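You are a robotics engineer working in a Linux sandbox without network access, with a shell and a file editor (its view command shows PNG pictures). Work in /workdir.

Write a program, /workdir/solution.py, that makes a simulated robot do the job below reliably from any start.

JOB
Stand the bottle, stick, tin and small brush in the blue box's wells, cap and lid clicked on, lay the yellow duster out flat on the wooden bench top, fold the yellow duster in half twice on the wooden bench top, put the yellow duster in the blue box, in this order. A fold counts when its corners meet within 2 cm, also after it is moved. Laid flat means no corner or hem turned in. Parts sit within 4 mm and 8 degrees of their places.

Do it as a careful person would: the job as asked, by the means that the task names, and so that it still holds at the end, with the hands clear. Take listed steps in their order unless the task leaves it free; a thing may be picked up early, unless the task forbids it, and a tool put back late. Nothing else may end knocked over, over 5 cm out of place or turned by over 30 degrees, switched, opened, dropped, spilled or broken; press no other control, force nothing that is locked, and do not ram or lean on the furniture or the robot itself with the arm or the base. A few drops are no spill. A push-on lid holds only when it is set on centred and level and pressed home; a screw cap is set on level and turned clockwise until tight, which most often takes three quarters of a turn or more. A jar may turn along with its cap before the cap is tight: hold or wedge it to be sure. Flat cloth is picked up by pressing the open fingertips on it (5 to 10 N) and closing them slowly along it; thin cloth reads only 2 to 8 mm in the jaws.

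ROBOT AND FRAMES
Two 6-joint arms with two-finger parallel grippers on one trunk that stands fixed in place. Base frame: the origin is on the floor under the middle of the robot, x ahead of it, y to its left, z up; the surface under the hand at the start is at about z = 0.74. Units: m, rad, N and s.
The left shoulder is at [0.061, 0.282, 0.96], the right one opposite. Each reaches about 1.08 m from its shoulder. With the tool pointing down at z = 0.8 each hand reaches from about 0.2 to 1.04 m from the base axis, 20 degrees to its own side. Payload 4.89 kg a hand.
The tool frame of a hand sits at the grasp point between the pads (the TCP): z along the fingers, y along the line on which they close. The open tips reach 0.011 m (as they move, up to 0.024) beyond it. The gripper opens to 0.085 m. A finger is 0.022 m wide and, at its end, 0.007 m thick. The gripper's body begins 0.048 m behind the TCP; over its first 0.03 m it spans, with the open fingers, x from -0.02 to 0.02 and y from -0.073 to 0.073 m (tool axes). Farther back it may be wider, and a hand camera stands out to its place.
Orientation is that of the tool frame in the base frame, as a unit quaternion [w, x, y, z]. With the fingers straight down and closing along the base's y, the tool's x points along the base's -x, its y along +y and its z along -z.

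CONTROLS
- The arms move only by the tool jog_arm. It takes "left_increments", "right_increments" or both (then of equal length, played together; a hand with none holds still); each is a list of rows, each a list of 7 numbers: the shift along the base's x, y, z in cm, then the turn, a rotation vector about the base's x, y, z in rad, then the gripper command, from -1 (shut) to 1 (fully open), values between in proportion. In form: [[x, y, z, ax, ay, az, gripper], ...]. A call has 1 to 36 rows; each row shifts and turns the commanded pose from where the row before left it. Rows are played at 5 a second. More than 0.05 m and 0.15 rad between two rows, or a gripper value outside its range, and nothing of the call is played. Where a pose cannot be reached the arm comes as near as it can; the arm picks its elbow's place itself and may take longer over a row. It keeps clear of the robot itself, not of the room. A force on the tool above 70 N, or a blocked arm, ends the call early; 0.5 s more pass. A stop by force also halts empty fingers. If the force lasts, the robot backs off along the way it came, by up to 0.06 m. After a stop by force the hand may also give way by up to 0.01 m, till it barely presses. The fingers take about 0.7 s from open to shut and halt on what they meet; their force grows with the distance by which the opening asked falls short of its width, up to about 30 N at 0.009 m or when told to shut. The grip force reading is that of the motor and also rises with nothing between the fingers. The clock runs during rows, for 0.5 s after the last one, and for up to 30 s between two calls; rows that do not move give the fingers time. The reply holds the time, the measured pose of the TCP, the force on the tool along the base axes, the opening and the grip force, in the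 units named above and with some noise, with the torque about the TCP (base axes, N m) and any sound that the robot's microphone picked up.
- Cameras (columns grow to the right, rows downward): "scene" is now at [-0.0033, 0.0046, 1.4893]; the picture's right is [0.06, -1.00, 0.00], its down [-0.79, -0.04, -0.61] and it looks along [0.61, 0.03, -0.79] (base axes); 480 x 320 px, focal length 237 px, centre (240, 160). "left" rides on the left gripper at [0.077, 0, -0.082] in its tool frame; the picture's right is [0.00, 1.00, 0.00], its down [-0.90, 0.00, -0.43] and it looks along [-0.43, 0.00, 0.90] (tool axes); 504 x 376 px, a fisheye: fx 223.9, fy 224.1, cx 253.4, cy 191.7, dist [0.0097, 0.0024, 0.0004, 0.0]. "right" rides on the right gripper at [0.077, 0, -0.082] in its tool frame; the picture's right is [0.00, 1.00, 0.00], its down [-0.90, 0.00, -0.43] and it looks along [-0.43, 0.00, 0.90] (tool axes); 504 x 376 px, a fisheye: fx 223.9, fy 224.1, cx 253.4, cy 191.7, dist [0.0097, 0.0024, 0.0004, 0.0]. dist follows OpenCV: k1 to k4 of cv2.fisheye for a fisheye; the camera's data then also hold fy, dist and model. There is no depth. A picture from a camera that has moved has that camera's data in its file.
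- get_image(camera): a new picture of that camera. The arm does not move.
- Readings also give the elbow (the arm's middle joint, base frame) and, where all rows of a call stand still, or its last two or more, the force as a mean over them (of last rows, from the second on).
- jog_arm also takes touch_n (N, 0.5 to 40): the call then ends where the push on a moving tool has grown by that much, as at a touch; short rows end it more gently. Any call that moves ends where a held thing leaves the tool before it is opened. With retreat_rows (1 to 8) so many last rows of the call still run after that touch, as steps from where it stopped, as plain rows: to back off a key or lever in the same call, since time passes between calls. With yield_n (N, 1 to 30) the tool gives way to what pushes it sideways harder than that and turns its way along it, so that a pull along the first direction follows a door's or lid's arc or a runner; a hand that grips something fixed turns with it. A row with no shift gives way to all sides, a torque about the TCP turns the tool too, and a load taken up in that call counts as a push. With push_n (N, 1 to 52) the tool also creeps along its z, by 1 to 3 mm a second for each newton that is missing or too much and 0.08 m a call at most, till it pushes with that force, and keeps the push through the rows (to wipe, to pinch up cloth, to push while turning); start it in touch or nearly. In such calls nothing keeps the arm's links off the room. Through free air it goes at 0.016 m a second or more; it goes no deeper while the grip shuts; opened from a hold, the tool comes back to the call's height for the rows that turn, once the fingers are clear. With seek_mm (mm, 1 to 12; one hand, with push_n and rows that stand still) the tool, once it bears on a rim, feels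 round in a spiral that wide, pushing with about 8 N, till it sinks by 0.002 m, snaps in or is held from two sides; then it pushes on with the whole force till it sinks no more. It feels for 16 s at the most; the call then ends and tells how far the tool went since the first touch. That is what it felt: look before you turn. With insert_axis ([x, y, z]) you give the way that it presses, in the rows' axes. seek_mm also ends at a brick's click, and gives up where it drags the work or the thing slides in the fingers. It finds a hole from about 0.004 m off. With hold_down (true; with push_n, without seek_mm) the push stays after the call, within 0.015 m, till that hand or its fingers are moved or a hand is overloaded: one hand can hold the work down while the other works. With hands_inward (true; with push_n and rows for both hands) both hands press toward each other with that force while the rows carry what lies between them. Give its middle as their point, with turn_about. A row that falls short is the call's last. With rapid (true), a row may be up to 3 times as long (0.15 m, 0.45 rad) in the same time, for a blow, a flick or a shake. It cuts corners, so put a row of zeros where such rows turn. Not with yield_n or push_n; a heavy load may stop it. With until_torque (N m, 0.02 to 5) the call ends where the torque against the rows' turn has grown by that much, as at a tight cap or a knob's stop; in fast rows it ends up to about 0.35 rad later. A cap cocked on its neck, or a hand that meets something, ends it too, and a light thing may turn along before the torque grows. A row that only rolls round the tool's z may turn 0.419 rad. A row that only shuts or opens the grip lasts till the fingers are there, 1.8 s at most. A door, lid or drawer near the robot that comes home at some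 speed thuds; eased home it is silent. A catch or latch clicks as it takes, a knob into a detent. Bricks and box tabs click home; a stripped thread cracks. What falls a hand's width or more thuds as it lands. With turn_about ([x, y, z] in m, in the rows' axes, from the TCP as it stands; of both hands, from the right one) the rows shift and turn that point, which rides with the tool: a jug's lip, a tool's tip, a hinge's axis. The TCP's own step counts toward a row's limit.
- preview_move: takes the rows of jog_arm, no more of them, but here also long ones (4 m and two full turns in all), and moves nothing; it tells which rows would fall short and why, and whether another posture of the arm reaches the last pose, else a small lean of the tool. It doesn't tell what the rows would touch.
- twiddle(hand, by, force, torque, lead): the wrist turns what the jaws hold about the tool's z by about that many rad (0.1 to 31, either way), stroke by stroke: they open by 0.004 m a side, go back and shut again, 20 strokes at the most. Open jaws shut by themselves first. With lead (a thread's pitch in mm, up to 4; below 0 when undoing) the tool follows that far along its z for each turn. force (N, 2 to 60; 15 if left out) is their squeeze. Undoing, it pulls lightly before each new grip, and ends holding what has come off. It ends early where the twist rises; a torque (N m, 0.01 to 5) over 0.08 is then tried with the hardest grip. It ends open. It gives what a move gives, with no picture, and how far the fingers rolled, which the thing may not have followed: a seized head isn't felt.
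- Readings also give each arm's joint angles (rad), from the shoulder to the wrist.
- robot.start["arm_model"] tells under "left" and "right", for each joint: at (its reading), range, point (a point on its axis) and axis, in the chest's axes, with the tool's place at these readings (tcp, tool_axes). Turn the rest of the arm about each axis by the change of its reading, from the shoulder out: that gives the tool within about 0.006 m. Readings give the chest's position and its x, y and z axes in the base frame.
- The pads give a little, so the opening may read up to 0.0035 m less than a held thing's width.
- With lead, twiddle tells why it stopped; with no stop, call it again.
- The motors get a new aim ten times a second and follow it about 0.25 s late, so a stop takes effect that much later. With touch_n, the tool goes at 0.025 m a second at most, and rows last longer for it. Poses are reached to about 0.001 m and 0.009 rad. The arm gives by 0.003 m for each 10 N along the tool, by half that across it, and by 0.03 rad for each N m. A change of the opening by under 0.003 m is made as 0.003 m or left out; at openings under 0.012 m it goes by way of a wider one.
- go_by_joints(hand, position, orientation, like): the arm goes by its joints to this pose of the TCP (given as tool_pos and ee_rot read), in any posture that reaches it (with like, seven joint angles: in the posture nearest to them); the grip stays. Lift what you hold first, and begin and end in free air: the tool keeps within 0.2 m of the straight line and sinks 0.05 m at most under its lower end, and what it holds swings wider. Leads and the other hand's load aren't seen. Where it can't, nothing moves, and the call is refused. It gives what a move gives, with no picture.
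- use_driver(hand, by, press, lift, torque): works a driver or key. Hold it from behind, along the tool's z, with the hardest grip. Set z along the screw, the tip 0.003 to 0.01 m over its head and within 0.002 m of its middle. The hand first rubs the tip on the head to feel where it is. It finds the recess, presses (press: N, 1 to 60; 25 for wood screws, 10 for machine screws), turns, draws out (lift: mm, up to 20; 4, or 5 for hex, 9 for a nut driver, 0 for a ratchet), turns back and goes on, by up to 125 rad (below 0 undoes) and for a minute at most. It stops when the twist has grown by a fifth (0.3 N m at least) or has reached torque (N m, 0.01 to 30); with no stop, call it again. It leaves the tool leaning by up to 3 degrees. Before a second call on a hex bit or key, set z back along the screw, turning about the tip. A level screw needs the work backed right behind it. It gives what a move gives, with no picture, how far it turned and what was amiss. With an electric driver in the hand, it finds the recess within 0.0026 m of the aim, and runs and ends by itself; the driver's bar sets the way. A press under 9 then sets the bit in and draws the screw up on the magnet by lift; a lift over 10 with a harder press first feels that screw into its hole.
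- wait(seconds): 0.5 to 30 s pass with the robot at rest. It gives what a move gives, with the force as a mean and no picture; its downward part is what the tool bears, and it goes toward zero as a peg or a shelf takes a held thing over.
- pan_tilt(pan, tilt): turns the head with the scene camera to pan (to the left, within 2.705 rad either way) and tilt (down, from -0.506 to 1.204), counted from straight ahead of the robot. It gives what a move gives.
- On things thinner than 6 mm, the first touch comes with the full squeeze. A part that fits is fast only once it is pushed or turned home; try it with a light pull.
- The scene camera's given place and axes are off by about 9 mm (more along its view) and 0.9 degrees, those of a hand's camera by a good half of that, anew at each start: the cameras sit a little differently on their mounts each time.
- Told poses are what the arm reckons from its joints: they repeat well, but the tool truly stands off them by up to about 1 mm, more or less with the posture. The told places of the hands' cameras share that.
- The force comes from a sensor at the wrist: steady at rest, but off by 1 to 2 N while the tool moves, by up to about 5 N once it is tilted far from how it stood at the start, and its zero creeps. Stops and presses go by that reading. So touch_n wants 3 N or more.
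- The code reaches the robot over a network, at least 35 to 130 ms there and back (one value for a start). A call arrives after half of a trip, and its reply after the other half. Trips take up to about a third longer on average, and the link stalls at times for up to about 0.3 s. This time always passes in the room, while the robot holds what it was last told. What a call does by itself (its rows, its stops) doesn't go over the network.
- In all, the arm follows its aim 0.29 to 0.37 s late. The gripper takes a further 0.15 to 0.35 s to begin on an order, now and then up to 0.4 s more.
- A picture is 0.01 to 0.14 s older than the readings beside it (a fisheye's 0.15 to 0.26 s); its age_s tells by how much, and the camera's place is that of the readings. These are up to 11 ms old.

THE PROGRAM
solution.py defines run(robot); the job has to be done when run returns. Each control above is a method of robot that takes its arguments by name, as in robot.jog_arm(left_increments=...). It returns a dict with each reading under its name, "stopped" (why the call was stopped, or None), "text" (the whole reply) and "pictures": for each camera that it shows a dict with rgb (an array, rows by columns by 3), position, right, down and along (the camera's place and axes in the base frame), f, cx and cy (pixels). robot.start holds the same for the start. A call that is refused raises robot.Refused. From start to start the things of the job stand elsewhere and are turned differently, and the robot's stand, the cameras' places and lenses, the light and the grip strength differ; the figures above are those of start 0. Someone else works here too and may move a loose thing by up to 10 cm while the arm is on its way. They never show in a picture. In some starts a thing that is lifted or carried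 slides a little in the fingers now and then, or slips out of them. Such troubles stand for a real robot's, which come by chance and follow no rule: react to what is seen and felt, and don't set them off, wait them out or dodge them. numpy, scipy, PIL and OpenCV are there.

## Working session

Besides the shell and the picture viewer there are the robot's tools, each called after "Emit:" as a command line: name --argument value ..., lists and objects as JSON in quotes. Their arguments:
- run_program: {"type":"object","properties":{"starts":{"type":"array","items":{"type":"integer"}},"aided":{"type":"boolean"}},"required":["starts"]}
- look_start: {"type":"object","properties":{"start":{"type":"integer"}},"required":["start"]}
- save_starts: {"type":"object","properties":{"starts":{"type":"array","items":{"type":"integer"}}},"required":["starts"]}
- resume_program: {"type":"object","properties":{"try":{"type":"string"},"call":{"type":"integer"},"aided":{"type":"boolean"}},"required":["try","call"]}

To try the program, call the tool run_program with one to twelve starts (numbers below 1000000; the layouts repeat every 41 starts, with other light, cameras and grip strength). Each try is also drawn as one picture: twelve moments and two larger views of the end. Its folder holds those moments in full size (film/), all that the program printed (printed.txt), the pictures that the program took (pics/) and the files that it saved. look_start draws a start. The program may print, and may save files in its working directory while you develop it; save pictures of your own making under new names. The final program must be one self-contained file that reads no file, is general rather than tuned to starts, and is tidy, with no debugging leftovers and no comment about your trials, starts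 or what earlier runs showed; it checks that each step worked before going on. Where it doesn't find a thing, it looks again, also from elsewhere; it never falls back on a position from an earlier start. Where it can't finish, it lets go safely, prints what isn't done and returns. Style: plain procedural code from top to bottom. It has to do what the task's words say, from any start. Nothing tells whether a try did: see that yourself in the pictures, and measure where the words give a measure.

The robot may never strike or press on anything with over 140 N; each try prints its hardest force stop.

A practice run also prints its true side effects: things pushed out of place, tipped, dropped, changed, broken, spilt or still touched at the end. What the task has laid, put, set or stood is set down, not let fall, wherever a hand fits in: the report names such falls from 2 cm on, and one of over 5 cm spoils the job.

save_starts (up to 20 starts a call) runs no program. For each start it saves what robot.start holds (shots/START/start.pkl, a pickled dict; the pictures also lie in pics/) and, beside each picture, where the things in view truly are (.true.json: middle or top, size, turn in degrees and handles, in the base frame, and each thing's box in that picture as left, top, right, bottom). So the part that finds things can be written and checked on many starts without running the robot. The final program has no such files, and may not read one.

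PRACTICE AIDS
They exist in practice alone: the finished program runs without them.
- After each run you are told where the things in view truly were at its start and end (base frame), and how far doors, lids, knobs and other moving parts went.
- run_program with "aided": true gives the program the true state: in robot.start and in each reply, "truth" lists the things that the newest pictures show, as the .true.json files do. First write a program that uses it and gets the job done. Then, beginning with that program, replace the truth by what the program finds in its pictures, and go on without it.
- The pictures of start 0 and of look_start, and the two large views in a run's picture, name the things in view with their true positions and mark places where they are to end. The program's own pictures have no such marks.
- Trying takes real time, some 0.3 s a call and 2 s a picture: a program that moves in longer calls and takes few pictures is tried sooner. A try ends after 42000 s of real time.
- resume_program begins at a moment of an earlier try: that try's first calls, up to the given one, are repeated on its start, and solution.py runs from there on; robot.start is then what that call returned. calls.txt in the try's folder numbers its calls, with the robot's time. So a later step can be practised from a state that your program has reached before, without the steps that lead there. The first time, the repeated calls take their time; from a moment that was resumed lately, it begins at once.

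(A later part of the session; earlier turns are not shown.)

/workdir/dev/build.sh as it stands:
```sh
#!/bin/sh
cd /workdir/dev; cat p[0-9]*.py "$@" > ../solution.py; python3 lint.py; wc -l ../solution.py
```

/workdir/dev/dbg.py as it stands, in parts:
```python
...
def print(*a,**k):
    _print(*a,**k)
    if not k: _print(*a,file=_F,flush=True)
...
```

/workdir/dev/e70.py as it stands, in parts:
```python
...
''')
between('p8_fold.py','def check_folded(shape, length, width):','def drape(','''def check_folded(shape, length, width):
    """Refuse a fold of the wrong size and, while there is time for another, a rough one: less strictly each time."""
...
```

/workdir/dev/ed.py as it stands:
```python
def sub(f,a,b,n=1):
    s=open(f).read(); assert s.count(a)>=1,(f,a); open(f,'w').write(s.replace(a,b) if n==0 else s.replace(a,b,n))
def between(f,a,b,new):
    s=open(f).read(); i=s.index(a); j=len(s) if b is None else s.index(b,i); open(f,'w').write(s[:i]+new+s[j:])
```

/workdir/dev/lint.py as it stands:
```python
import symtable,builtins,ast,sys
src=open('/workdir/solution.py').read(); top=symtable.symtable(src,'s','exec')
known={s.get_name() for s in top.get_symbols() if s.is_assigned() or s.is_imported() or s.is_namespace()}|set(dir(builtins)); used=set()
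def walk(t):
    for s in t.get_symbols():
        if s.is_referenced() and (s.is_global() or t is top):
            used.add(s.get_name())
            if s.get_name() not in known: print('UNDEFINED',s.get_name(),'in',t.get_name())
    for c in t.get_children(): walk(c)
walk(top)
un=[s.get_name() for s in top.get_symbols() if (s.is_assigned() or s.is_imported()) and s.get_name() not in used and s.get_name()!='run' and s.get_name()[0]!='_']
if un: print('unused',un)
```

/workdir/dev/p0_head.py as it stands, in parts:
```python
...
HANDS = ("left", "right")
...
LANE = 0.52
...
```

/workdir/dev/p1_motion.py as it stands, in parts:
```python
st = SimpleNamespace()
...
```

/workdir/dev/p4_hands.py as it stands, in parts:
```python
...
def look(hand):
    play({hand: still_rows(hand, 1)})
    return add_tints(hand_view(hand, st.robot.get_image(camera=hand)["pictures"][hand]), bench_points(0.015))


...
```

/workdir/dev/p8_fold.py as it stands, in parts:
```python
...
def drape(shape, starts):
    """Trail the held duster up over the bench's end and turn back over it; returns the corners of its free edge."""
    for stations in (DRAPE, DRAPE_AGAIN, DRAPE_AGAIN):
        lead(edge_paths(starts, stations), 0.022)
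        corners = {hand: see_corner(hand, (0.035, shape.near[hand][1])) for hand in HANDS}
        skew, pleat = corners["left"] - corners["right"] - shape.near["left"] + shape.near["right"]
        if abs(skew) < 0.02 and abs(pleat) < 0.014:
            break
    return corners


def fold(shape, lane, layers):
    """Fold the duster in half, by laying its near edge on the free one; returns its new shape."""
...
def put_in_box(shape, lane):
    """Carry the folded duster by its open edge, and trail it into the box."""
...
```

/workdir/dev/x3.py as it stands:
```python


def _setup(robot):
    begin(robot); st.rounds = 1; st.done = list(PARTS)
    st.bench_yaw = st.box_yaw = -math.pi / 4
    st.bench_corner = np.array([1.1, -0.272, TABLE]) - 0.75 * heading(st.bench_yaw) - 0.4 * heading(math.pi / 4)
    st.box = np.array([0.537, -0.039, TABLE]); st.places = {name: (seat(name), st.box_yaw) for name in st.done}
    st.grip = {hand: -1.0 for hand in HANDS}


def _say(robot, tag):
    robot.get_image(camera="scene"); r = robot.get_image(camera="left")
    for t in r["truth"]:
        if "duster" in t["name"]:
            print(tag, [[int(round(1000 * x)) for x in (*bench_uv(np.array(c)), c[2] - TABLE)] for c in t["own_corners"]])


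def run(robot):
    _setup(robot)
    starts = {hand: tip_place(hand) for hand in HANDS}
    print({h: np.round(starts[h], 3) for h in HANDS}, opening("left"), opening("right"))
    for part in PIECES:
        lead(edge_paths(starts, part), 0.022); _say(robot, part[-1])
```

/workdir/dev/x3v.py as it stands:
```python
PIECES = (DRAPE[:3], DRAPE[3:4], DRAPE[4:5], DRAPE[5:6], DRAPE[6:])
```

Emit:
resume_program --try "064_start68" --call 442 --aided true

```text
start 68: the program ran to its end; ended at 939 s after 15 calls; force stops 0; side effects: duster is still touched; picture: runs/071_start68/film.png
truly, at the start (base frame, m): cleaner bottle middle [0.552, 0.184, 0.79], turned -45.0 degrees; filler stick middle [0.783, -0.085, 0.769], turned 5.0 degrees; wax tin middle [0.888, 0.131, 0.759], turned -74.0 degrees; seam brush middle [0.89, -0.04, 0.757], turned 79.0 degrees; bottle cap middle [0.599, 0.234, 0.753], turned -142.0 degrees; tin lid middle [0.823, 0.041, 0.745], turned -63.0 degrees; yellow duster middle [0.702, 0.175, 0.757], its own corners [[0.724, 0.231, 0.75], [0.797, 0.217, 0.744], [0.629, 0.116, 0.741], [0.605, 0.178, 0.741]], 27% lying open; wooden bench top top [1.1, -0.272, 0.74], turned -45.0 degrees; blue box top [0.507, -0.012, 0.744], turned -45.0 degrees; green tray middle [0.672, -0.29, 0.752], turned -45.0 degrees; care kit box middle [0.534, -0.039, 0.756], turned -45.0 degrees
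truly, at the end (base frame, m): cleaner bottle middle [0.675, -0.063, 0.804], turned 15.0 degrees; bottle cap middle [0.675, -0.063, 0.846], turned -66.0 degrees; yellow duster middle [0.719, 0.226, 0.75], its own corners [[0.738, 0.31, 0.791], [0.738, 0.311, 0.792], [0.713, 0.339, 0.741], [0.709, 0.336, 0.753]], 27% lying open; wooden bench top top [1.1, -0.272, 0.74], turned -45.0 degrees; care kit box middle [0.537, -0.039, 0.756], turned -45.0 degrees
{'left': array([-0.004,  0.532]), 'right': array([-0.003,  0.429])} 0.002 0.0024
(-0.045, 0.29, 0.1) [[-50, 556, 304], [-50, 556, 306], [-2, 561, 0], [-65, 553, -10]]
(-0.04, 0.26, 0.1) [[-45, 556, 274], [-45, 557, 275], [-44, 544, -40], [-58, 546, -41]]
(0.06, 0.235, 0.1) [[55, 556, 248], [56, 557, 250], [-11, 550, -54], [-28, 547, -52]]
(0.17, 0.17, 0.25) [[162, 556, 183], [162, 556, 185], [-15, 551, -44], [-30, 545, -39]]
(0.095, 0.04, 0.7) [[82, 556, 51], [82, 556, 52], [44, 558, 1], [44, 553, 13]]
```

```bash
cd /workdir/runs; rm -f /tmp/m.png; python3 - <<'EOF'
import cv2,glob,numpy as np
d=sorted(glob.glob('0*_start68'))[-1]
S=[cv2.resize(cv2.imread(f)[70:250,100:280],(300,300),interpolation=cv2.INTER_CUBIC) for f in sorted(glob.glob(d+'/pics/*scene.png'))][:4]
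L=[cv2.resize(np.clip(cv2.imread(f)[100:340,110:350]*1.3,0,255).astype(np.uint8),(300,300),interpolation=cv2.INTER_CUBIC) for f in sorted(glob.glob(d+'/pics/*left.png'))][-5:][:4]
cv2.imwrite('/tmp/m.png',np.vstack([np.hstack(S),np.hstack(L)]))
EOF
```

```text
(no output)
```

View /tmp/m.png

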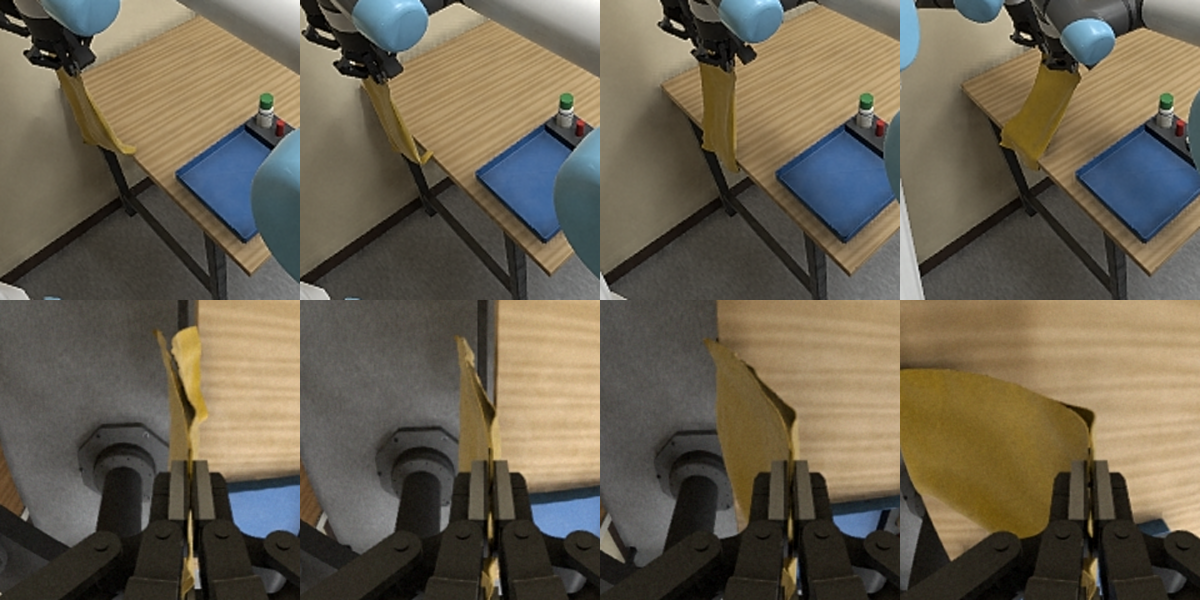

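```bash
cd /workdir/dev; cat > e72.py <<'EOF'
from ed import *
between('p0_head.py','DRAPE = (','INTO_BOX = ','''HANG_FREE = ((-0.05, 0.325, 0.1), (-0.045, 0.26, 0.1))
TRAIL = ((0.06, 0.235, 0.1), (0.17, 0.17, 0.25), (0.255, 0.12, 0.4), (0.297, 0.09, 0.45),
         (0.185, 0.095, 0.55), (0.13, 0.06, 0.7), (0.095, 0.04, 0.7))
DRAPE = ((0.003, 0.03, 1.0), (0.02, 0.15, 0.5), (-0.045, 0.29, 0.1)) + HANG_FREE + TRAIL
DRAPE_AGAIN = ((0.05, 0.2, 0.4), (0.0, 0.32, 0.1)) + HANG_FREE + TRAIL
''')
EOF
python3 e72.py; ./build.sh; python3 smoke.py 0 39 30 27 13; echo 'PIECES = (DRAPE, DRAPE_AGAIN)' > x3v.py; ./build.sh x3.py x3v.py
```

```text
1974 ../solution.py
  lean added left [-0.028  0.686  0.193] 0.05
0 ok, time 310
  lean added left [-0.028  0.686  0.193] 0.05
39 ok, time 311
  lean added left [-0.028  0.686  0.193] 0.05
30 ok, time 309
  lean added left [-0.028  0.686  0.193] 0.05
27 ok, time 313
  lean added left [-0.028  0.686  0.193] 0.05
13 ok, time 309
1998 ../solution.py
```

Emit:
resume_program --try "064_start68" --call 442 --aided true

```text
start 68: the program ran to its end; ended at 949 s after 8 calls; force stops 0; side effects: duster is still touched; picture: runs/072_start68/film.png
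truly, at the start (base frame, m): cleaner bottle middle [0.552, 0.184, 0.79], turned -45.0 degrees; filler stick middle [0.783, -0.085, 0.769], turned 5.0 degrees; wax tin middle [0.888, 0.131, 0.759], turned -74.0 degrees; seam brush middle [0.89, -0.04, 0.757], turned 79.0 degrees; bottle cap middle [0.599, 0.234, 0.753], turned -142.0 degrees; tin lid middle [0.823, 0.041, 0.745], turned -63.0 degrees; yellow duster middle [0.702, 0.175, 0.757], its own corners [[0.724, 0.231, 0.75], [0.797, 0.217, 0.744], [0.629, 0.116, 0.741], [0.605, 0.178, 0.741]], 27% lying open; wooden bench top top [1.1, -0.272, 0.74], turned -45.0 degrees; blue box top [0.507, -0.012, 0.744], turned -45.0 degrees; green tray middle [0.672, -0.29, 0.752], turned -45.0 degrees; care kit box middle [0.534, -0.039, 0.756], turned -45.0 degrees
truly, at the end (base frame, m): cleaner bottle middle [0.675, -0.063, 0.804], turned 15.0 degrees; bottle cap middle [0.675, -0.063, 0.846], turned -66.0 degrees; yellow duster middle [0.716, 0.225, 0.749], its own corners [[0.737, 0.311, 0.79], [0.737, 0.312, 0.792], [0.709, 0.338, 0.741], [0.706, 0.333, 0.755]], 27% lying open; wooden bench top top [1.1, -0.272, 0.74], turned -45.0 degrees; care kit box middle [0.537, -0.039, 0.756], turned -45.0 degrees
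{'left': array([-0.004,  0.532]), 'right': array([-0.003,  0.429])} 0.002 0.0024
(0.095, 0.04, 0.7) [[82, 556, 50], [82, 556, 52], [42, 566, 1], [42, 562, 14]]
(0.095, 0.04, 0.7) [[81, 556, 50], [80, 556, 52], [42, 555, 1], [44, 549, 15]]
```

```bash
cd /workdir/runs; rm -f /tmp/m.png; python3 - <<'EOF'
import cv2,glob,numpy as np
d=sorted(glob.glob('0*_start68'))[-1]
L=[cv2.resize(np.clip(cv2.imread(f)[110:310,90:340]*1.3,0,255).astype(np.uint8),None,fx=1.6,fy=1.6,interpolation=cv2.INTER_CUBIC) for f in sorted(glob.glob(d+'/pics/*left.png'))][-2:]
cv2.imwrite('/tmp/m.png',np.hstack(L))
EOF
```

```text
(no output)
```

View /tmp/m.png

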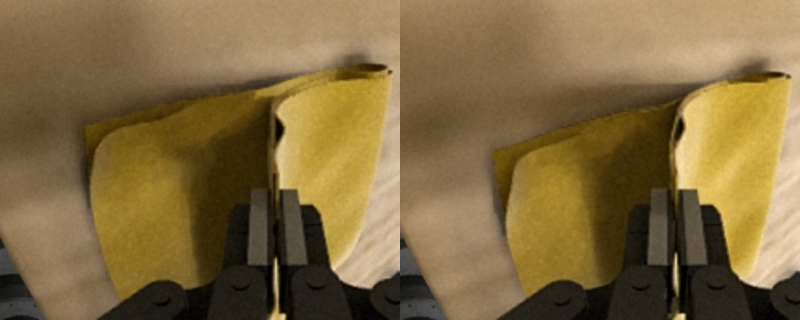

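```bash
cd /workdir/dev; grep -n "^def hand_view" -A16 p4_hands.py; cat > e73.py <<'EOF'
from ed import *
sub('p0_head.py','HANG_FREE = ((-0.05, 0.325, 0.1), (-0.045, 0.26, 0.1))','HANG_FREE = ((-0.05, 0.325, 0.1),) + ((-0.045, 0.26, 0.1),) * 8')
sub('p8_fold.py','"""Trail the held duster up over the bench\'s end and turn back over it; returns the corners of its free edge."""','"""Let the duster hang beyond the bench\'s end, trail it up over that and turn back; returns the corners of its free edge."""')
EOF
python3 e73.py; cat > x3v.py <<'EOF'


def run(robot):
    _setup(robot); st.grip = {hand: 1.0 for hand in HANDS}; st.roughness = 1.0
    for hand in HANDS:
        look(hand); look(hand)
    lane = LANE - 0.04
    old, old_check = drape, check_folded
    def spy(shape, starts):
        corners = old(shape, starts); _say(robot, "drape"); return corners
    def spy2(shape, length, width):
        print(np.round(shape.sides, 4), round(shape.gap, 4), round(shape.creases, 3)); _say(robot, "check"); return old_check(shape, length, width)
    globals().update(drape=spy, check_folded=spy2, pull=lambda *a, f=pull, n=[0]: (n.append(0), len(n) > 2 and f(*a)))
    try:
        put_in_box(fold(SimpleNamespace(sides=np.array([0.313, 0.156])), lane, 2), lane)
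    except Trouble as trouble:
        print(trouble)
EOF
./build.sh x3.py x3v.py
```

```text
94:def hand_view(hand, picture):
95-    """The view of a picture just taken; the open gripper in it tells how the camera sits."""
96-    if opening(hand) > 0.084 and len(st.mounts[hand]) < 5:
97-        st.mounts[hand].append(find_mount(make_view(picture, np.zeros(3), np.eye(3), np.zeros(6))))
98-    best = max(quality for _, quality in st.mounts[hand])
99-    mount = np.mean([mount for mount, quality in st.mounts[hand] if quality > 0.8 * best], 0)
100-    axes = tool_rotation(hand).as_matrix()
101-    return make_view(picture, tool_position(hand) + axes @ CAMERA_AT, axes @ CAMERA_AXES, mount)
102-
103-
104-def look(hand):
105-    play({hand: still_rows(hand, 1)})
106-    return add_tints(hand_view(hand, st.robot.get_image(camera=hand)["pictures"][hand]), bench_points(0.015))
107-
108-
109-def look_at(hand, point, distance, yaw):
110-    """Look down on a point with the fingers open, from nearer the shoulder if need be."""
UNDEFINED PIECES in run
2014 ../solution.py
```

Emit:
resume_program --try "064_start68" --call 438 --aided true

```text
start 68: the program ran to its end; ended at 1025 s after 64 calls; force stops 0; side effects: none; picture: runs/073_start68/film.png
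truly, at the start (base frame, m): cleaner bottle middle [0.552, 0.184, 0.79], turned -45.0 degrees; filler stick middle [0.783, -0.085, 0.769], turned 5.0 degrees; wax tin middle [0.888, 0.131, 0.759], turned -74.0 degrees; seam brush middle [0.89, -0.04, 0.757], turned 79.0 degrees; bottle cap middle [0.599, 0.234, 0.753], turned -142.0 degrees; tin lid middle [0.823, 0.041, 0.745], turned -63.0 degrees; yellow duster middle [0.702, 0.175, 0.757], its own corners [[0.724, 0.231, 0.75], [0.797, 0.217, 0.744], [0.629, 0.116, 0.741], [0.605, 0.178, 0.741]], 27% lying open; wooden bench top top [1.1, -0.272, 0.74], turned -45.0 degrees; blue box top [0.507, -0.012, 0.744], turned -45.0 degrees; green tray middle [0.672, -0.29, 0.752], turned -45.0 degrees; care kit box middle [0.534, -0.039, 0.756], turned -45.0 degrees
truly, at the end (base frame, m): cleaner bottle middle [0.67, -0.061, 0.804], turned 14.0 degrees; filler stick middle [0.632, -0.097, 0.783], turned 94.0 degrees; wax tin middle [0.592, -0.135, 0.773], turned 85.0 degrees; seam brush middle [0.551, -0.178, 0.771], turned -45.0 degrees; bottle cap middle [0.67, -0.061, 0.846], turned -67.0 degrees; tin lid middle [0.592, -0.135, 0.79], turned -4.0 degrees; yellow duster middle [0.511, -0.013, 0.747], its own corners [[0.516, 0.093, 0.747], [0.514, 0.094, 0.748], [0.519, 0.09, 0.745], [0.503, 0.091, 0.749]], 26% lying open; wooden bench top top [1.1, -0.272, 0.74], turned -45.0 degrees; blue box top [0.506, -0.009, 0.744], turned -45.0 degrees; care kit box middle [0.533, -0.036, 0.756], turned -45.0 degrees; green tray middle [0.672, -0.29, 0.752], turned -45.0 degrees
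drape [[83, 558, 49], [82, 556, 52], [46, 556, 1], [46, 549, 14]]
[0.1627 0.1601] 0.0034 0.039
check [[20, 559, 5], [16, 558, 5], [25, 559, 1], [15, 550, 6]]
[0.1591 0.1576] 0.0038 0.039
check [[79, 245, 7], [77, 244, 8], [83, 245, 5], [71, 235, 9]]
```

```bash
cd /workdir/dev; ./build.sh; python3 smoke.py 0 39 | grep -v lean; diff v064/solution.py ../solution.py; grep -n "print(\|truth\|open(\|pickle\|#" ../solution.py | grep -v "# ------" | cut -c1-170; awk 'length>135' ../solution.py | wc -l; python3 - <<'EOF'
import ast,re
s=open('/workdir/solution.py').read(); t=ast.parse(s)
names=[n.name for n in t.body if isinstance(n,ast.FunctionDef)]+[x.id for n in t.body if isinstance(n,ast.Assign) for x in n.targets if isinstance(x,ast.Name)]
print('unused:',[n for n in names if len(re.findall(r'\b'+n+r'\b',s))<2])
EOF
mkdir -p v074; cp p?_*.py ../solution.py v074/
```

```text
1974 ../solution.py
0 ok, time 313
39 ok, time 314
38,40c38,42
< DRAPE = ((0.003, 0.03, 1.0), (0.02, 0.15, 0.5), (-0.045, 0.29, 0.1), (-0.04, 0.26, 0.1), (0.06, 0.235, 0.1), (0.17, 0.17, 0.25),
<          (0.255, 0.12, 0.4), (0.297, 0.09, 0.45), (0.185, 0.095, 0.55), (0.13, 0.06, 0.7), (0.095, 0.04, 0.7))
< DRAPE_AGAIN = ((0.05, 0.2, 0.4), (0.0, 0.32, 0.1), (-0.045, 0.32, 0.1)) + DRAPE[3:]
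---
> HANG_FREE = ((-0.05, 0.325, 0.1),) + ((-0.045, 0.26, 0.1),) * 8
> TRAIL = ((0.06, 0.235, 0.1), (0.17, 0.17, 0.25), (0.255, 0.12, 0.4), (0.297, 0.09, 0.45),
>          (0.185, 0.095, 0.55), (0.13, 0.06, 0.7), (0.095, 0.04, 0.7))
> DRAPE = ((0.003, 0.03, 1.0), (0.02, 0.15, 0.5), (-0.045, 0.29, 0.1)) + HANG_FREE + TRAIL
> DRAPE_AGAIN = ((0.05, 0.2, 0.4), (0.0, 0.32, 0.1)) + HANG_FREE + TRAIL
1867c1869
<     """Trail the held duster up over the bench's end and turn back over it; returns the corners of its free edge."""
---
>     """Let the duster hang beyond the bench's end, trail it up over that and turn back; returns the corners of its free edge."""
46:# A colour: how its tints (red/green, green/blue, brightness) differ from the wood's, and their tolerances.
57:# A part: its height, its colour and the patch that has it, its tiers (radius or half sides, foot, top),
58:# how far below its top the fingertips hold it, and either its well (offset along the row of wells, size)
59:# or the part that it closes and how high its foot sits above that part's.
87:# For a part that has toppled: how far from its foot it is held, its foot's colour, and the bands
88:# (colour, radius or half sides, start, end) that lead from there to its top.
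97:# The lid upside down and on its edge: its size, and how far from its foot end and beyond its middle it is held.
1187:            print(trouble)
1361:            print("%s: %s" % (name, trouble))
1721:        print("duster:", trouble)
1729:def lies_open(shape, gap):
1743:    if lies_open(shape, 0.032) and not lies_open(shape, 0.009):
1752:    if lies_open(shape, 0.032):
1762:        if lies_open(shape, 0.011 + 0.0005 * attempt):
1767:        if flat_distance(*ends) > 0.25 and shape.area > 0.055 and (attempt != 4 or lies_open(shape, 0.032)):
1934:            print("duster:", trouble)
1968:        print("Stopped, because", trouble)
1969:        print("Not in the box:", ", ".join([name for name in PARTS if name not in st.done] + ["folded duster"]))
1974:            print("The %s hand is not clear:" % hand, trouble)
1
unused: ['run']
```

Emit:
run_program --starts '[80,81,82,83,84,85,86,87,88,89]'

```text
start 80: the program ran to its end; ended at 1169 s after 594 calls; force stops 0; side effects: none; picture: runs/074_start80/film.png
truly, at the start (base frame, m): cleaner bottle middle [0.828, -0.15, 0.79], turned -136.0 degrees; filler stick middle [0.918, -0.148, 0.769], turned 134.0 degrees; wax tin middle [0.727, -0.044, 0.759], turned -52.0 degrees; seam brush middle [0.983, -0.078, 0.757], turned -44.0 degrees; bottle cap middle [0.654, 0.14, 0.753], turned 6.0 degrees; tin lid middle [0.864, -0.076, 0.745], turned 19.0 degrees; yellow duster middle [0.737, 0.069, 0.758], its own corners [[0.76, 0.125, 0.75], [0.832, 0.111, 0.744], [0.665, 0.01, 0.741], [0.64, 0.072, 0.741]], 26% lying open; wooden bench top top [1.135, -0.378, 0.74], turned -45.0 degrees; blue box top [0.542, -0.118, 0.744], turned -45.0 degrees; green tray middle [0.707, -0.396,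 0.752], turned -45.0 degrees; care kit box middle [0.569, -0.145, 0.756], turned -45.0 degrees
truly, at the end (base frame, m): cleaner bottle middle [0.705, -0.167, 0.804], turned -106.0 degrees; filler stick middle [0.668, -0.203, 0.783], turned 164.0 degrees; wax tin middle [0.631, -0.241, 0.773], turned 56.0 degrees; seam brush middle [0.586, -0.284, 0.771], turned -45.0 degrees; bottle cap middle [0.705, -0.167, 0.846], turned 65.0 degrees; tin lid middle [0.631, -0.241, 0.79], turned 50.0 degrees; yellow duster middle [0.541, -0.114, 0.747], its own corners [[0.543, -0.01, 0.745], [0.537, -0.011, 0.749], [0.544, -0.009, 0.749], [0.544, -0.011, 0.755]], 26% lying open; wooden bench top top [1.135, -0.378, 0.74], turned -45.0 degrees; blue box top [0.541, -0.116, 0.744], turned -45.0 degrees; green tray middle [0.707, -0.396, 0.752], turned -45.0 degrees
brush: the brush is not where it was
brush: the brush is not where it was
brush: the brush is not where it was
brush: the brush is not where it was
brush: the brush is not where it was
brush: the brush is not where it was
brush: the brush is not where it was

start 81: the program ran to its end; ended at 728 s after 380 calls; force stops 0; side effects: none; picture: runs/074_start81/film.png
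truly, at the start (base frame, m): cleaner bottle middle [0.808, -0.133, 0.79], turned -158.0 degrees; filler stick middle [0.742, -0.217, 0.769], turned -78.0 degrees; wax tin middle [0.806, 0.092, 0.759], turned -58.0 degrees; seam brush middle [0.83, -0.036, 0.757], turned 27.0 degrees; bottle cap middle [0.684, 0.048, 0.753], turned -80.0 degrees; tin lid middle [0.73, -0.003, 0.745], turned -42.0 degrees; yellow duster middle [0.702, 0.175, 0.757], its own corners [[0.724, 0.231, 0.75], [0.797, 0.217, 0.744], [0.629, 0.116, 0.741], [0.605, 0.178, 0.741]], 27% lying open; wooden bench top top [1.1, -0.272, 0.74], turned -45.0 degrees; blue box top [0.507, -0.012, 0.744], turned -45.0 degrees; green tray middle [0.672, -0.29, 0.752], turned -45.0 degrees; care kit box middle [0.534, -0.039, 0.756], turned -45.0 degrees
truly, at the end (base frame, m): cleaner bottle middle [0.669, -0.061, 0.804], turned -126.0 degrees; filler stick middle [0.631, -0.098, 0.783], turned -33.0 degrees; wax tin middle [0.594, -0.135, 0.773], turned 8.0 degrees; seam brush middle [0.55, -0.179, 0.771], turned -45.0 degrees; bottle cap middle [0.669, -0.061, 0.846], turned 44.0 degrees; tin lid middle [0.594, -0.135, 0.79], turned 33.0 degrees; yellow duster middle [0.504, -0.011, 0.747], its own corners [[0.508, 0.091, 0.746], [0.508, 0.096, 0.746], [0.512, 0.093, 0.749], [0.51, 0.095, 0.745]], 26% lying open; wooden bench top top [1.1, -0.272, 0.74], turned -45.0 degrees; blue box top [0.504, -0.01, 0.744], turned -45.0 degrees; green tray middle [0.672, -0.29, 0.752], turned -45.0 degrees
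lid: the lid is not where it was

start 82: the program ran to its end; ended at 1588 s after 720 calls; force stops 0; side effects: none; picture: runs/074_start82/film.png
truly, at the start (base frame, m): cleaner bottle middle [0.538, 0.165, 0.79], turned -14.0 degrees; filler stick middle [0.855, -0.075, 0.769], turned 116.0 degrees; wax tin middle [0.64, 0.012, 0.759], turned -47.0 degrees; seam brush middle [0.956, 0.1, 0.757], turned 68.0 degrees; bottle cap middle [0.581, 0.091, 0.753], turned -45.0 degrees; tin lid middle [0.828, 0.036, 0.745], turned -30.0 degrees; yellow duster middle [0.667, 0.14, 0.759], its own corners [[0.689, 0.196, 0.75], [0.762, 0.182, 0.745], [0.595, 0.08, 0.741], [0.57, 0.142, 0.741]], 26% lying open; wooden bench top top [1.064, -0.307, 0.74], turned -45.0 degrees; blue box top [0.471, -0.047, 0.744], turned -45.0 degrees; green tray middle [0.636, -0.325, 0.752], turned -45.0 degrees; care kit box middle [0.499, -0.074, 0.756], turned -45.0 degrees
truly, at the end (base frame, m): cleaner bottle middle [0.636, -0.095, 0.804], turned 47.0 degrees; filler stick middle [0.599, -0.131, 0.783], turned 147.0 degrees; wax tin middle [0.56, -0.171, 0.773], turned 95.0 degrees; seam brush middle [0.517, -0.212, 0.771], turned -45.0 degrees; bottle cap middle [0.636, -0.095, 0.846], turned -60.0 degrees; tin lid middle [0.56, -0.171, 0.79], turned 30.0 degrees; yellow duster middle [0.471, -0.043, 0.747], its own corners [[0.477, 0.061, 0.745], [0.472, 0.043, 0.749], [0.475, 0.062, 0.757], [0.471, 0.062, 0.745]], 26% lying open; wooden bench top top [1.064, -0.307, 0.74], turned -45.0 degrees; blue box top [0.471, -0.044, 0.744], turned -45.0 degrees; green tray middle [0.636, -0.325, 0.752], turned -45.0 degrees
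cap: the duster lay on the cap
duster: it slipped out of the fingers
duster: the hands do not hold two neighbouring corners

start 83: the program ran to its end; ended at 776 s after 392 calls; force stops 0; side effects: none; picture: runs/074_start83/film.png
truly, at the start (base frame, m): cleaner bottle middle [0.847, -0.181, 0.79], turned -179.0 degrees; filler stick middle [0.767, -0.067, 0.769], turned 86.0 degrees; wax tin middle [0.643, -0.044, 0.759], turned -47.0 degrees; seam brush middle [0.768, -0.149, 0.757], turned 54.0 degrees; bottle cap middle [0.836, -0.016, 0.753], turned -96.0 degrees; tin lid middle [0.72, -0.106, 0.745], turned -52.0 degrees; yellow duster middle [0.666, 0.069, 0.758], its own corners [[0.689, 0.125, 0.75], [0.762, 0.111, 0.744], [0.594, 0.008, 0.741], [0.57, 0.071, 0.741]], 25% lying open; wooden bench top top [1.064, -0.378, 0.74], turned -45.0 degrees; blue box top [0.471, -0.118, 0.744], turned -45.0 degrees; green tray middle [0.636, -0.396, 0.752], turned -45.0 degrees; care kit box middle [0.499, -0.145, 0.756], turned -45.0 degrees
truly, at the end (base frame, m): cleaner bottle middle [0.632, -0.168, 0.804], turned -125.0 degrees; filler stick middle [0.597, -0.203, 0.783], turned 161.0 degrees; wax tin middle [0.558, -0.242, 0.773], turned 73.0 degrees; seam brush middle [0.515, -0.285, 0.771], turned -45.0 degrees; bottle cap middle [0.632, -0.168, 0.846], turned -37.0 degrees; tin lid middle [0.558, -0.242, 0.79], turned 23.0 degrees; yellow duster middle [0.469, -0.116, 0.747], its own corners [[0.471, -0.01, 0.746], [0.473, -0.012, 0.747], [0.474, -0.011, 0.745], [0.472, -0.011, 0.745]], 27% lying open; wooden bench top top [1.064, -0.378, 0.74], turned -45.0 degrees; blue box top [0.469, -0.116, 0.744], turned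 -45.0 degrees; green tray middle [0.636, -0.396, 0.752], turned -45.0 degrees; care kit box middle [0.496, -0.143, 0.756], turned -45.0 degrees

start 84: the program ran to its end; ended at 892 s after 457 calls; force stops 0; side effects: none; picture: runs/074_start84/film.png
truly, at the start (base frame, m): cleaner bottle middle [0.597, 0.217, 0.79], turned -53.0 degrees; filler stick middle [0.89, 0.126, 0.769], turned -162.0 degrees; wax tin middle [0.71, 0.031, 0.759], turned -15.0 degrees; seam brush middle [0.829, -0.189, 0.757], turned 104.0 degrees; bottle cap middle [0.617, 0.126, 0.753], turned -45.0 degrees; tin lid middle [0.919, 0.04, 0.745], turned 136.0 degrees; yellow duster middle [0.703, 0.175, 0.758], its own corners [[0.724, 0.231, 0.75], [0.797, 0.217, 0.745], [0.631, 0.114, 0.741], [0.606, 0.177, 0.741]], 26% lying open; wooden bench top top [1.1, -0.272, 0.74], turned -45.0 degrees; blue box top [0.507, -0.012, 0.744], turned -45.0 degrees; green tray middle [0.672, -0.29, 0.752], turned -45.0 degrees; care kit box middle [0.534, -0.039, 0.756], turned -45.0 degrees
truly, at the end (base frame, m): cleaner bottle middle [0.672, -0.062, 0.804], turned 25.0 degrees; filler stick middle [0.636, -0.097, 0.783], turned -82.0 degrees; wax tin middle [0.594, -0.134, 0.773], turned 94.0 degrees; seam brush middle [0.551, -0.176, 0.771], turned -46.0 degrees; bottle cap middle [0.672, -0.062, 0.846], turned 88.0 degrees; tin lid middle [0.594, -0.134, 0.79], turned -165.0 degrees; yellow duster middle [0.512, -0.014, 0.747], its own corners [[0.522, 0.089, 0.748], [0.514, 0.092, 0.748], [0.52, 0.088, 0.747], [0.518, 0.091, 0.745]], 26% lying open; wooden bench top top [1.1, -0.272, 0.74], turned -45.0 degrees; blue box top [0.509, -0.008, 0.744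], turned -46.0 degrees; green tray middle [0.672, -0.29, 0.752], turned -45.0 degrees
stick: it slipped out of the fingers
cap: the duster lay on the cap

start 85: the program ran to its end; ended at 1023 s after 505 calls; force stops 0; side effects: none; picture: runs/074_start85/film.png
truly, at the start (base frame, m): cleaner bottle middle [0.558, 0.1, 0.79], turned -55.0 degrees; filler stick middle [0.712, -0.041, 0.769], turned -98.0 degrees; wax tin middle [0.833, 0.027, 0.759], turned -64.0 degrees; seam brush middle [0.781, -0.229, 0.757], turned -124.0 degrees; bottle cap middle [0.965, 0.135, 0.753], turned 58.0 degrees; tin lid middle [0.639, 0.192, 0.745], turned 114.0 degrees; yellow duster middle [0.702, 0.104, 0.757], its own corners [[0.724, 0.16, 0.75], [0.797, 0.146, 0.744], [0.629, 0.045, 0.741], [0.605, 0.107, 0.741]], 26% lying open; wooden bench top top [1.1, -0.343, 0.74], turned -45.0 degrees; blue box top [0.507, -0.082, 0.744], turned -45.0 degrees; care kit box middle [0.534, -0.11, 0.756], turned -45.0 degrees; green tray middle [0.672, -0.361, 0.752], turned -45.0 degrees
truly, at the end (base frame, m): cleaner bottle middle [0.673, -0.136, 0.804], turned 5.0 degrees; filler stick middle [0.636, -0.172, 0.783], turned -23.0 degrees; wax tin middle [0.596, -0.21, 0.773], turned -25.0 degrees; seam brush middle [0.556, -0.254, 0.772], turned 135.0 degrees; bottle cap middle [0.673, -0.136, 0.846], turned 119.0 degrees; tin lid middle [0.596, -0.21, 0.79], turned -169.0 degrees; yellow duster middle [0.509, -0.084, 0.747], its own corners [[0.517, 0.02, 0.748], [0.511, 0.021, 0.745], [0.512, 0.021, 0.746], [0.513, 0.026, 0.747]], 27% lying open; wooden bench top top [1.1, -0.343, 0.74], turned -45.0 degrees; blue box top [0.508, -0.084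, 0.744], turned -45.0 degrees; green tray middle [0.672, -0.361, 0.752], turned -45.0 degrees
tin: it slipped out of the fingers
duster: it slipped out of the fingers

start 86: the program ran to its end; ended at 723 s after 399 calls; force stops 0; side effects: none; picture: runs/074_start86/film.png
truly, at the start (base frame, m): cleaner bottle middle [0.562, 0.174, 0.79], turned -44.0 degrees; filler stick middle [0.771, 0.162, 0.769], turned -78.0 degrees; wax tin middle [0.66, -0.057, 0.759], turned -59.0 degrees; seam brush middle [0.767, -0.19, 0.757], turned -113.0 degrees; bottle cap middle [0.545, 0.051, 0.753], turned -48.0 degrees; tin lid middle [0.84, -0.129, 0.745], turned -79.0 degrees; yellow duster middle [0.632, 0.104, 0.758], its own corners [[0.654, 0.16, 0.75], [0.726, 0.146, 0.744], [0.56, 0.044, 0.744], [0.535, 0.107, 0.741]], 26% lying open; wooden bench top top [1.029, -0.343, 0.74], turned -45.0 degrees; blue box top [0.436, -0.082, 0.744], turned -45.0 degrees; green tray middle [0.601, -0.361, 0.752], turned -45.0 degrees; care kit box middle [0.463, -0.11, 0.756], turned -45.0 degrees
truly, at the end (base frame, m): cleaner bottle middle [0.597, -0.132, 0.804], turned 16.0 degrees; filler stick middle [0.561, -0.168, 0.783], turned -19.0 degrees; wax tin middle [0.522, -0.206, 0.773], turned 1.0 degrees; seam brush middle [0.48, -0.249, 0.771], turned 134.0 degrees; bottle cap middle [0.597, -0.132, 0.846], turned -3.0 degrees; tin lid middle [0.522, -0.206, 0.79], turned -57.0 degrees; yellow duster middle [0.433, -0.079, 0.747], its own corners [[0.439, 0.027, 0.748], [0.436, 0.028, 0.747], [0.433, 0.023, 0.746], [0.436, 0.027, 0.745]], 26% lying open; wooden bench top top [1.029, -0.343, 0.74], turned -45.0 degrees; blue box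 top [0.434, -0.08, 0.744], turned -45.0 degrees; green tray middle [0.601, -0.361, 0.752], turned -45.0 degrees
cap: the duster lay on the cap

start 87: the program ran to its end; ended at 1164 s after 551 calls; force stops 0; side effects: none; picture: runs/074_start87/film.png
truly, at the start (base frame, m): cleaner bottle middle [0.88, 0.007, 0.79], turned -112.0 degrees; filler stick middle [0.581, 0.223, 0.769], turned 16.0 degrees; wax tin middle [0.64, 0.021, 0.759], turned -37.0 degrees; seam brush middle [0.816, 0.138, 0.757], turned 113.0 degrees; bottle cap middle [0.761, -0.177, 0.753], turned -145.0 degrees; tin lid middle [0.819, -0.069, 0.745], turned -42.0 degrees; yellow duster middle [0.666, 0.14, 0.758], its own corners [[0.689, 0.196, 0.75], [0.762, 0.181, 0.744], [0.594, 0.081, 0.741], [0.569, 0.142, 0.741]], 26% lying open; wooden bench top top [1.064, -0.308, 0.74], turned -45.0 degrees; blue box top [0.471, -0.047, 0.744], turned -45.0 degrees; care kit box middle [0.499, -0.074, 0.756], turned -45.0 degrees; green tray middle [0.636, -0.325, 0.752], turned -45.0 degrees
truly, at the end (base frame, m): cleaner bottle middle [0.589, -0.107, 0.79], turned -84.0 degrees; filler stick middle [0.526, -0.146, 0.783], turned 58.0 degrees; wax tin middle [0.487, -0.186, 0.773], turned 82.0 degrees; seam brush middle [0.449, -0.23, 0.771], turned 137.0 degrees; bottle cap middle [0.631, -0.103, 0.792], turned -88.0 degrees; tin lid middle [0.487, -0.186, 0.79], turned 33.0 degrees; yellow duster middle [0.394, -0.062, 0.747], its own corners [[0.395, 0.042, 0.752], [0.397, 0.043, 0.746], [0.385, 0.045, 0.748], [0.393, 0.043, 0.745]], 26% lying open; wooden bench top top [1.064, -0.308, 0.74], turned -45.0 degrees; blue box top [0.395, -0.064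, 0.744], turned -43.0 degrees; green tray middle [0.636, -0.325, 0.752], turned -45.0 degrees
duster: the hands do not hold two neighbouring corners
duster: the hands do not hold two neighbouring corners

start 88: the program ran to its end; ended at 1134 s after 556 calls; force stops 0; side effects: none; picture: runs/074_start88/film.png
truly, at the start (base frame, m): cleaner bottle middle [0.584, 0.201, 0.79], turned -81.0 degrees; filler stick middle [0.806, -0.077, 0.769], turned 58.0 degrees; wax tin middle [0.853, -0.181, 0.759], turned -121.0 degrees; seam brush middle [0.758, 0.036, 0.757], turned -112.0 degrees; bottle cap middle [0.581, 0.091, 0.753], turned -45.0 degrees; tin lid middle [0.835, 0.08, 0.745], turned -75.0 degrees; yellow duster middle [0.667, 0.14, 0.758], its own corners [[0.689, 0.196, 0.75], [0.762, 0.182, 0.745], [0.595, 0.079, 0.741], [0.57, 0.142, 0.741]], 26% lying open; wooden bench top top [1.064, -0.307, 0.74], turned -45.0 degrees; blue box top [0.471, -0.047, 0.744], turned -45.0 degrees; green tray middle [0.636, -0.325, 0.752], turned -45.0 degrees; care kit box middle [0.499, -0.074, 0.756], turned -45.0 degrees
truly, at the end (base frame, m): cleaner bottle middle [0.636, -0.096, 0.804], turned -18.0 degrees; filler stick middle [0.599, -0.132, 0.783], turned 124.0 degrees; wax tin middle [0.559, -0.171, 0.773], turned 27.0 degrees; seam brush middle [0.517, -0.213, 0.771], turned 135.0 degrees; bottle cap middle [0.636, -0.096, 0.846], turned 35.0 degrees; tin lid middle [0.559, -0.171, 0.79], turned -17.0 degrees; yellow duster middle [0.472, -0.047, 0.747], its own corners [[0.474, 0.062, 0.749], [0.476, 0.055, 0.754], [0.477, 0.057, 0.745], [0.479, 0.059, 0.748]], 27% lying open; wooden bench top top [1.064, -0.307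, 0.74], turned -45.0 degrees; blue box top [0.472, -0.045, 0.744], turned -45.0 degrees; green tray middle [0.636, -0.325, 0.752], turned -45.0 degrees
tin: it slipped out of the fingers
cap: the duster lay on the cap

start 89: the program ran to its end; ended at 1793 s after 838 calls; force stops 0; side effects: none; picture: runs/074_start89/film.png
truly, at the start (base frame, m): cleaner bottle middle [0.609, 0.249, 0.79], turned -167.0 degrees; filler stick middle [0.904, -0.037, 0.769], turned 53.0 degrees; wax tin middle [0.659, 0.062, 0.759], turned -40.0 degrees; seam brush middle [0.74, 0.04, 0.757], turned 177.0 degrees; bottle cap middle [0.617, 0.126, 0.753], turned -45.0 degrees; tin lid middle [0.852, 0.032, 0.745], turned 58.0 degrees; yellow duster middle [0.703, 0.176, 0.76], its own corners [[0.724, 0.231, 0.75], [0.797, 0.217, 0.745], [0.634, 0.122, 0.75], [0.606, 0.177, 0.741]], 25% lying open; wooden bench top top [1.1, -0.272, 0.74], turned -45.0 degrees; blue box top [0.507, -0.012, 0.744], turned -45.0 degrees; green tray middle [0.672, -0.29, 0.752], turned -45.0 degrees; care kit box middle [0.534, -0.039, 0.756], turned -45.0 degrees
truly, at the end (base frame, m): cleaner bottle middle [0.675, -0.059, 0.804], turned -123.0 degrees; filler stick middle [0.637, -0.094, 0.783], turned 79.0 degrees; wax tin middle [0.598, -0.134, 0.773], turned -107.0 degrees; seam brush middle [0.555, -0.175, 0.771], turned 135.0 degrees; bottle cap middle [0.675, -0.059, 0.846], turned 81.0 degrees; tin lid middle [0.598, -0.134, 0.79], turned 121.0 degrees; yellow duster middle [0.512, -0.008, 0.748], its own corners [[0.515, 0.099, 0.751], [0.504, 0.094, 0.75], [0.52, 0.095, 0.745], [0.506, 0.068, 0.748]], 26% lying open; wooden bench top top [1.1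, -0.272, 0.74], turned -45.0 degrees; blue box top [0.51, -0.006, 0.744], turned -46.0 degrees; green tray middle [0.672, -0.29, 0.752], turned -45.0 degrees
tin: the duster lay on the tin
tin: the fingers met something on their way to the tin
brush: it slipped out of the fingers
cap: the duster lay on the cap
duster: it slipped out of the fingers
duster: it slipped out of the fingers
```

Emit:
save_starts --starts '[80,81,82,83,84,85,86,87,88,89]'

```text
shots/80: start.pkl, pics/000_scene.true.json, pics/000_right.true.json, pics/000_left.true.json
shots/81: start.pkl, pics/000_scene.true.json, pics/000_right.true.json, pics/000_left.true.json
shots/82: start.pkl, pics/000_scene.true.json, pics/000_right.true.json, pics/000_left.true.json
shots/83: start.pkl, pics/000_scene.true.json, pics/000_right.true.json, pics/000_left.true.json
shots/84: start.pkl, pics/000_scene.true.json, pics/000_right.true.json, pics/000_left.true.json
shots/85: start.pkl, pics/000_scene.true.json, pics/000_right.true.json, pics/000_left.true.json
shots/86: start.pkl, pics/000_scene.true.json, pics/000_right.true.json, pics/000_left.true.json
shots/87: start.pkl, pics/000_scene.true.json, pics/000_right.true.json, pics/000_left.true.json
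shots/88: start.pkl, pics/000_scene.true.json, pics/000_right.true.json, pics/000_left.true.json
shots/89: start.pkl, pics/000_scene.true.json, pics/000_right.true.json, pics/000_left.true.json
```

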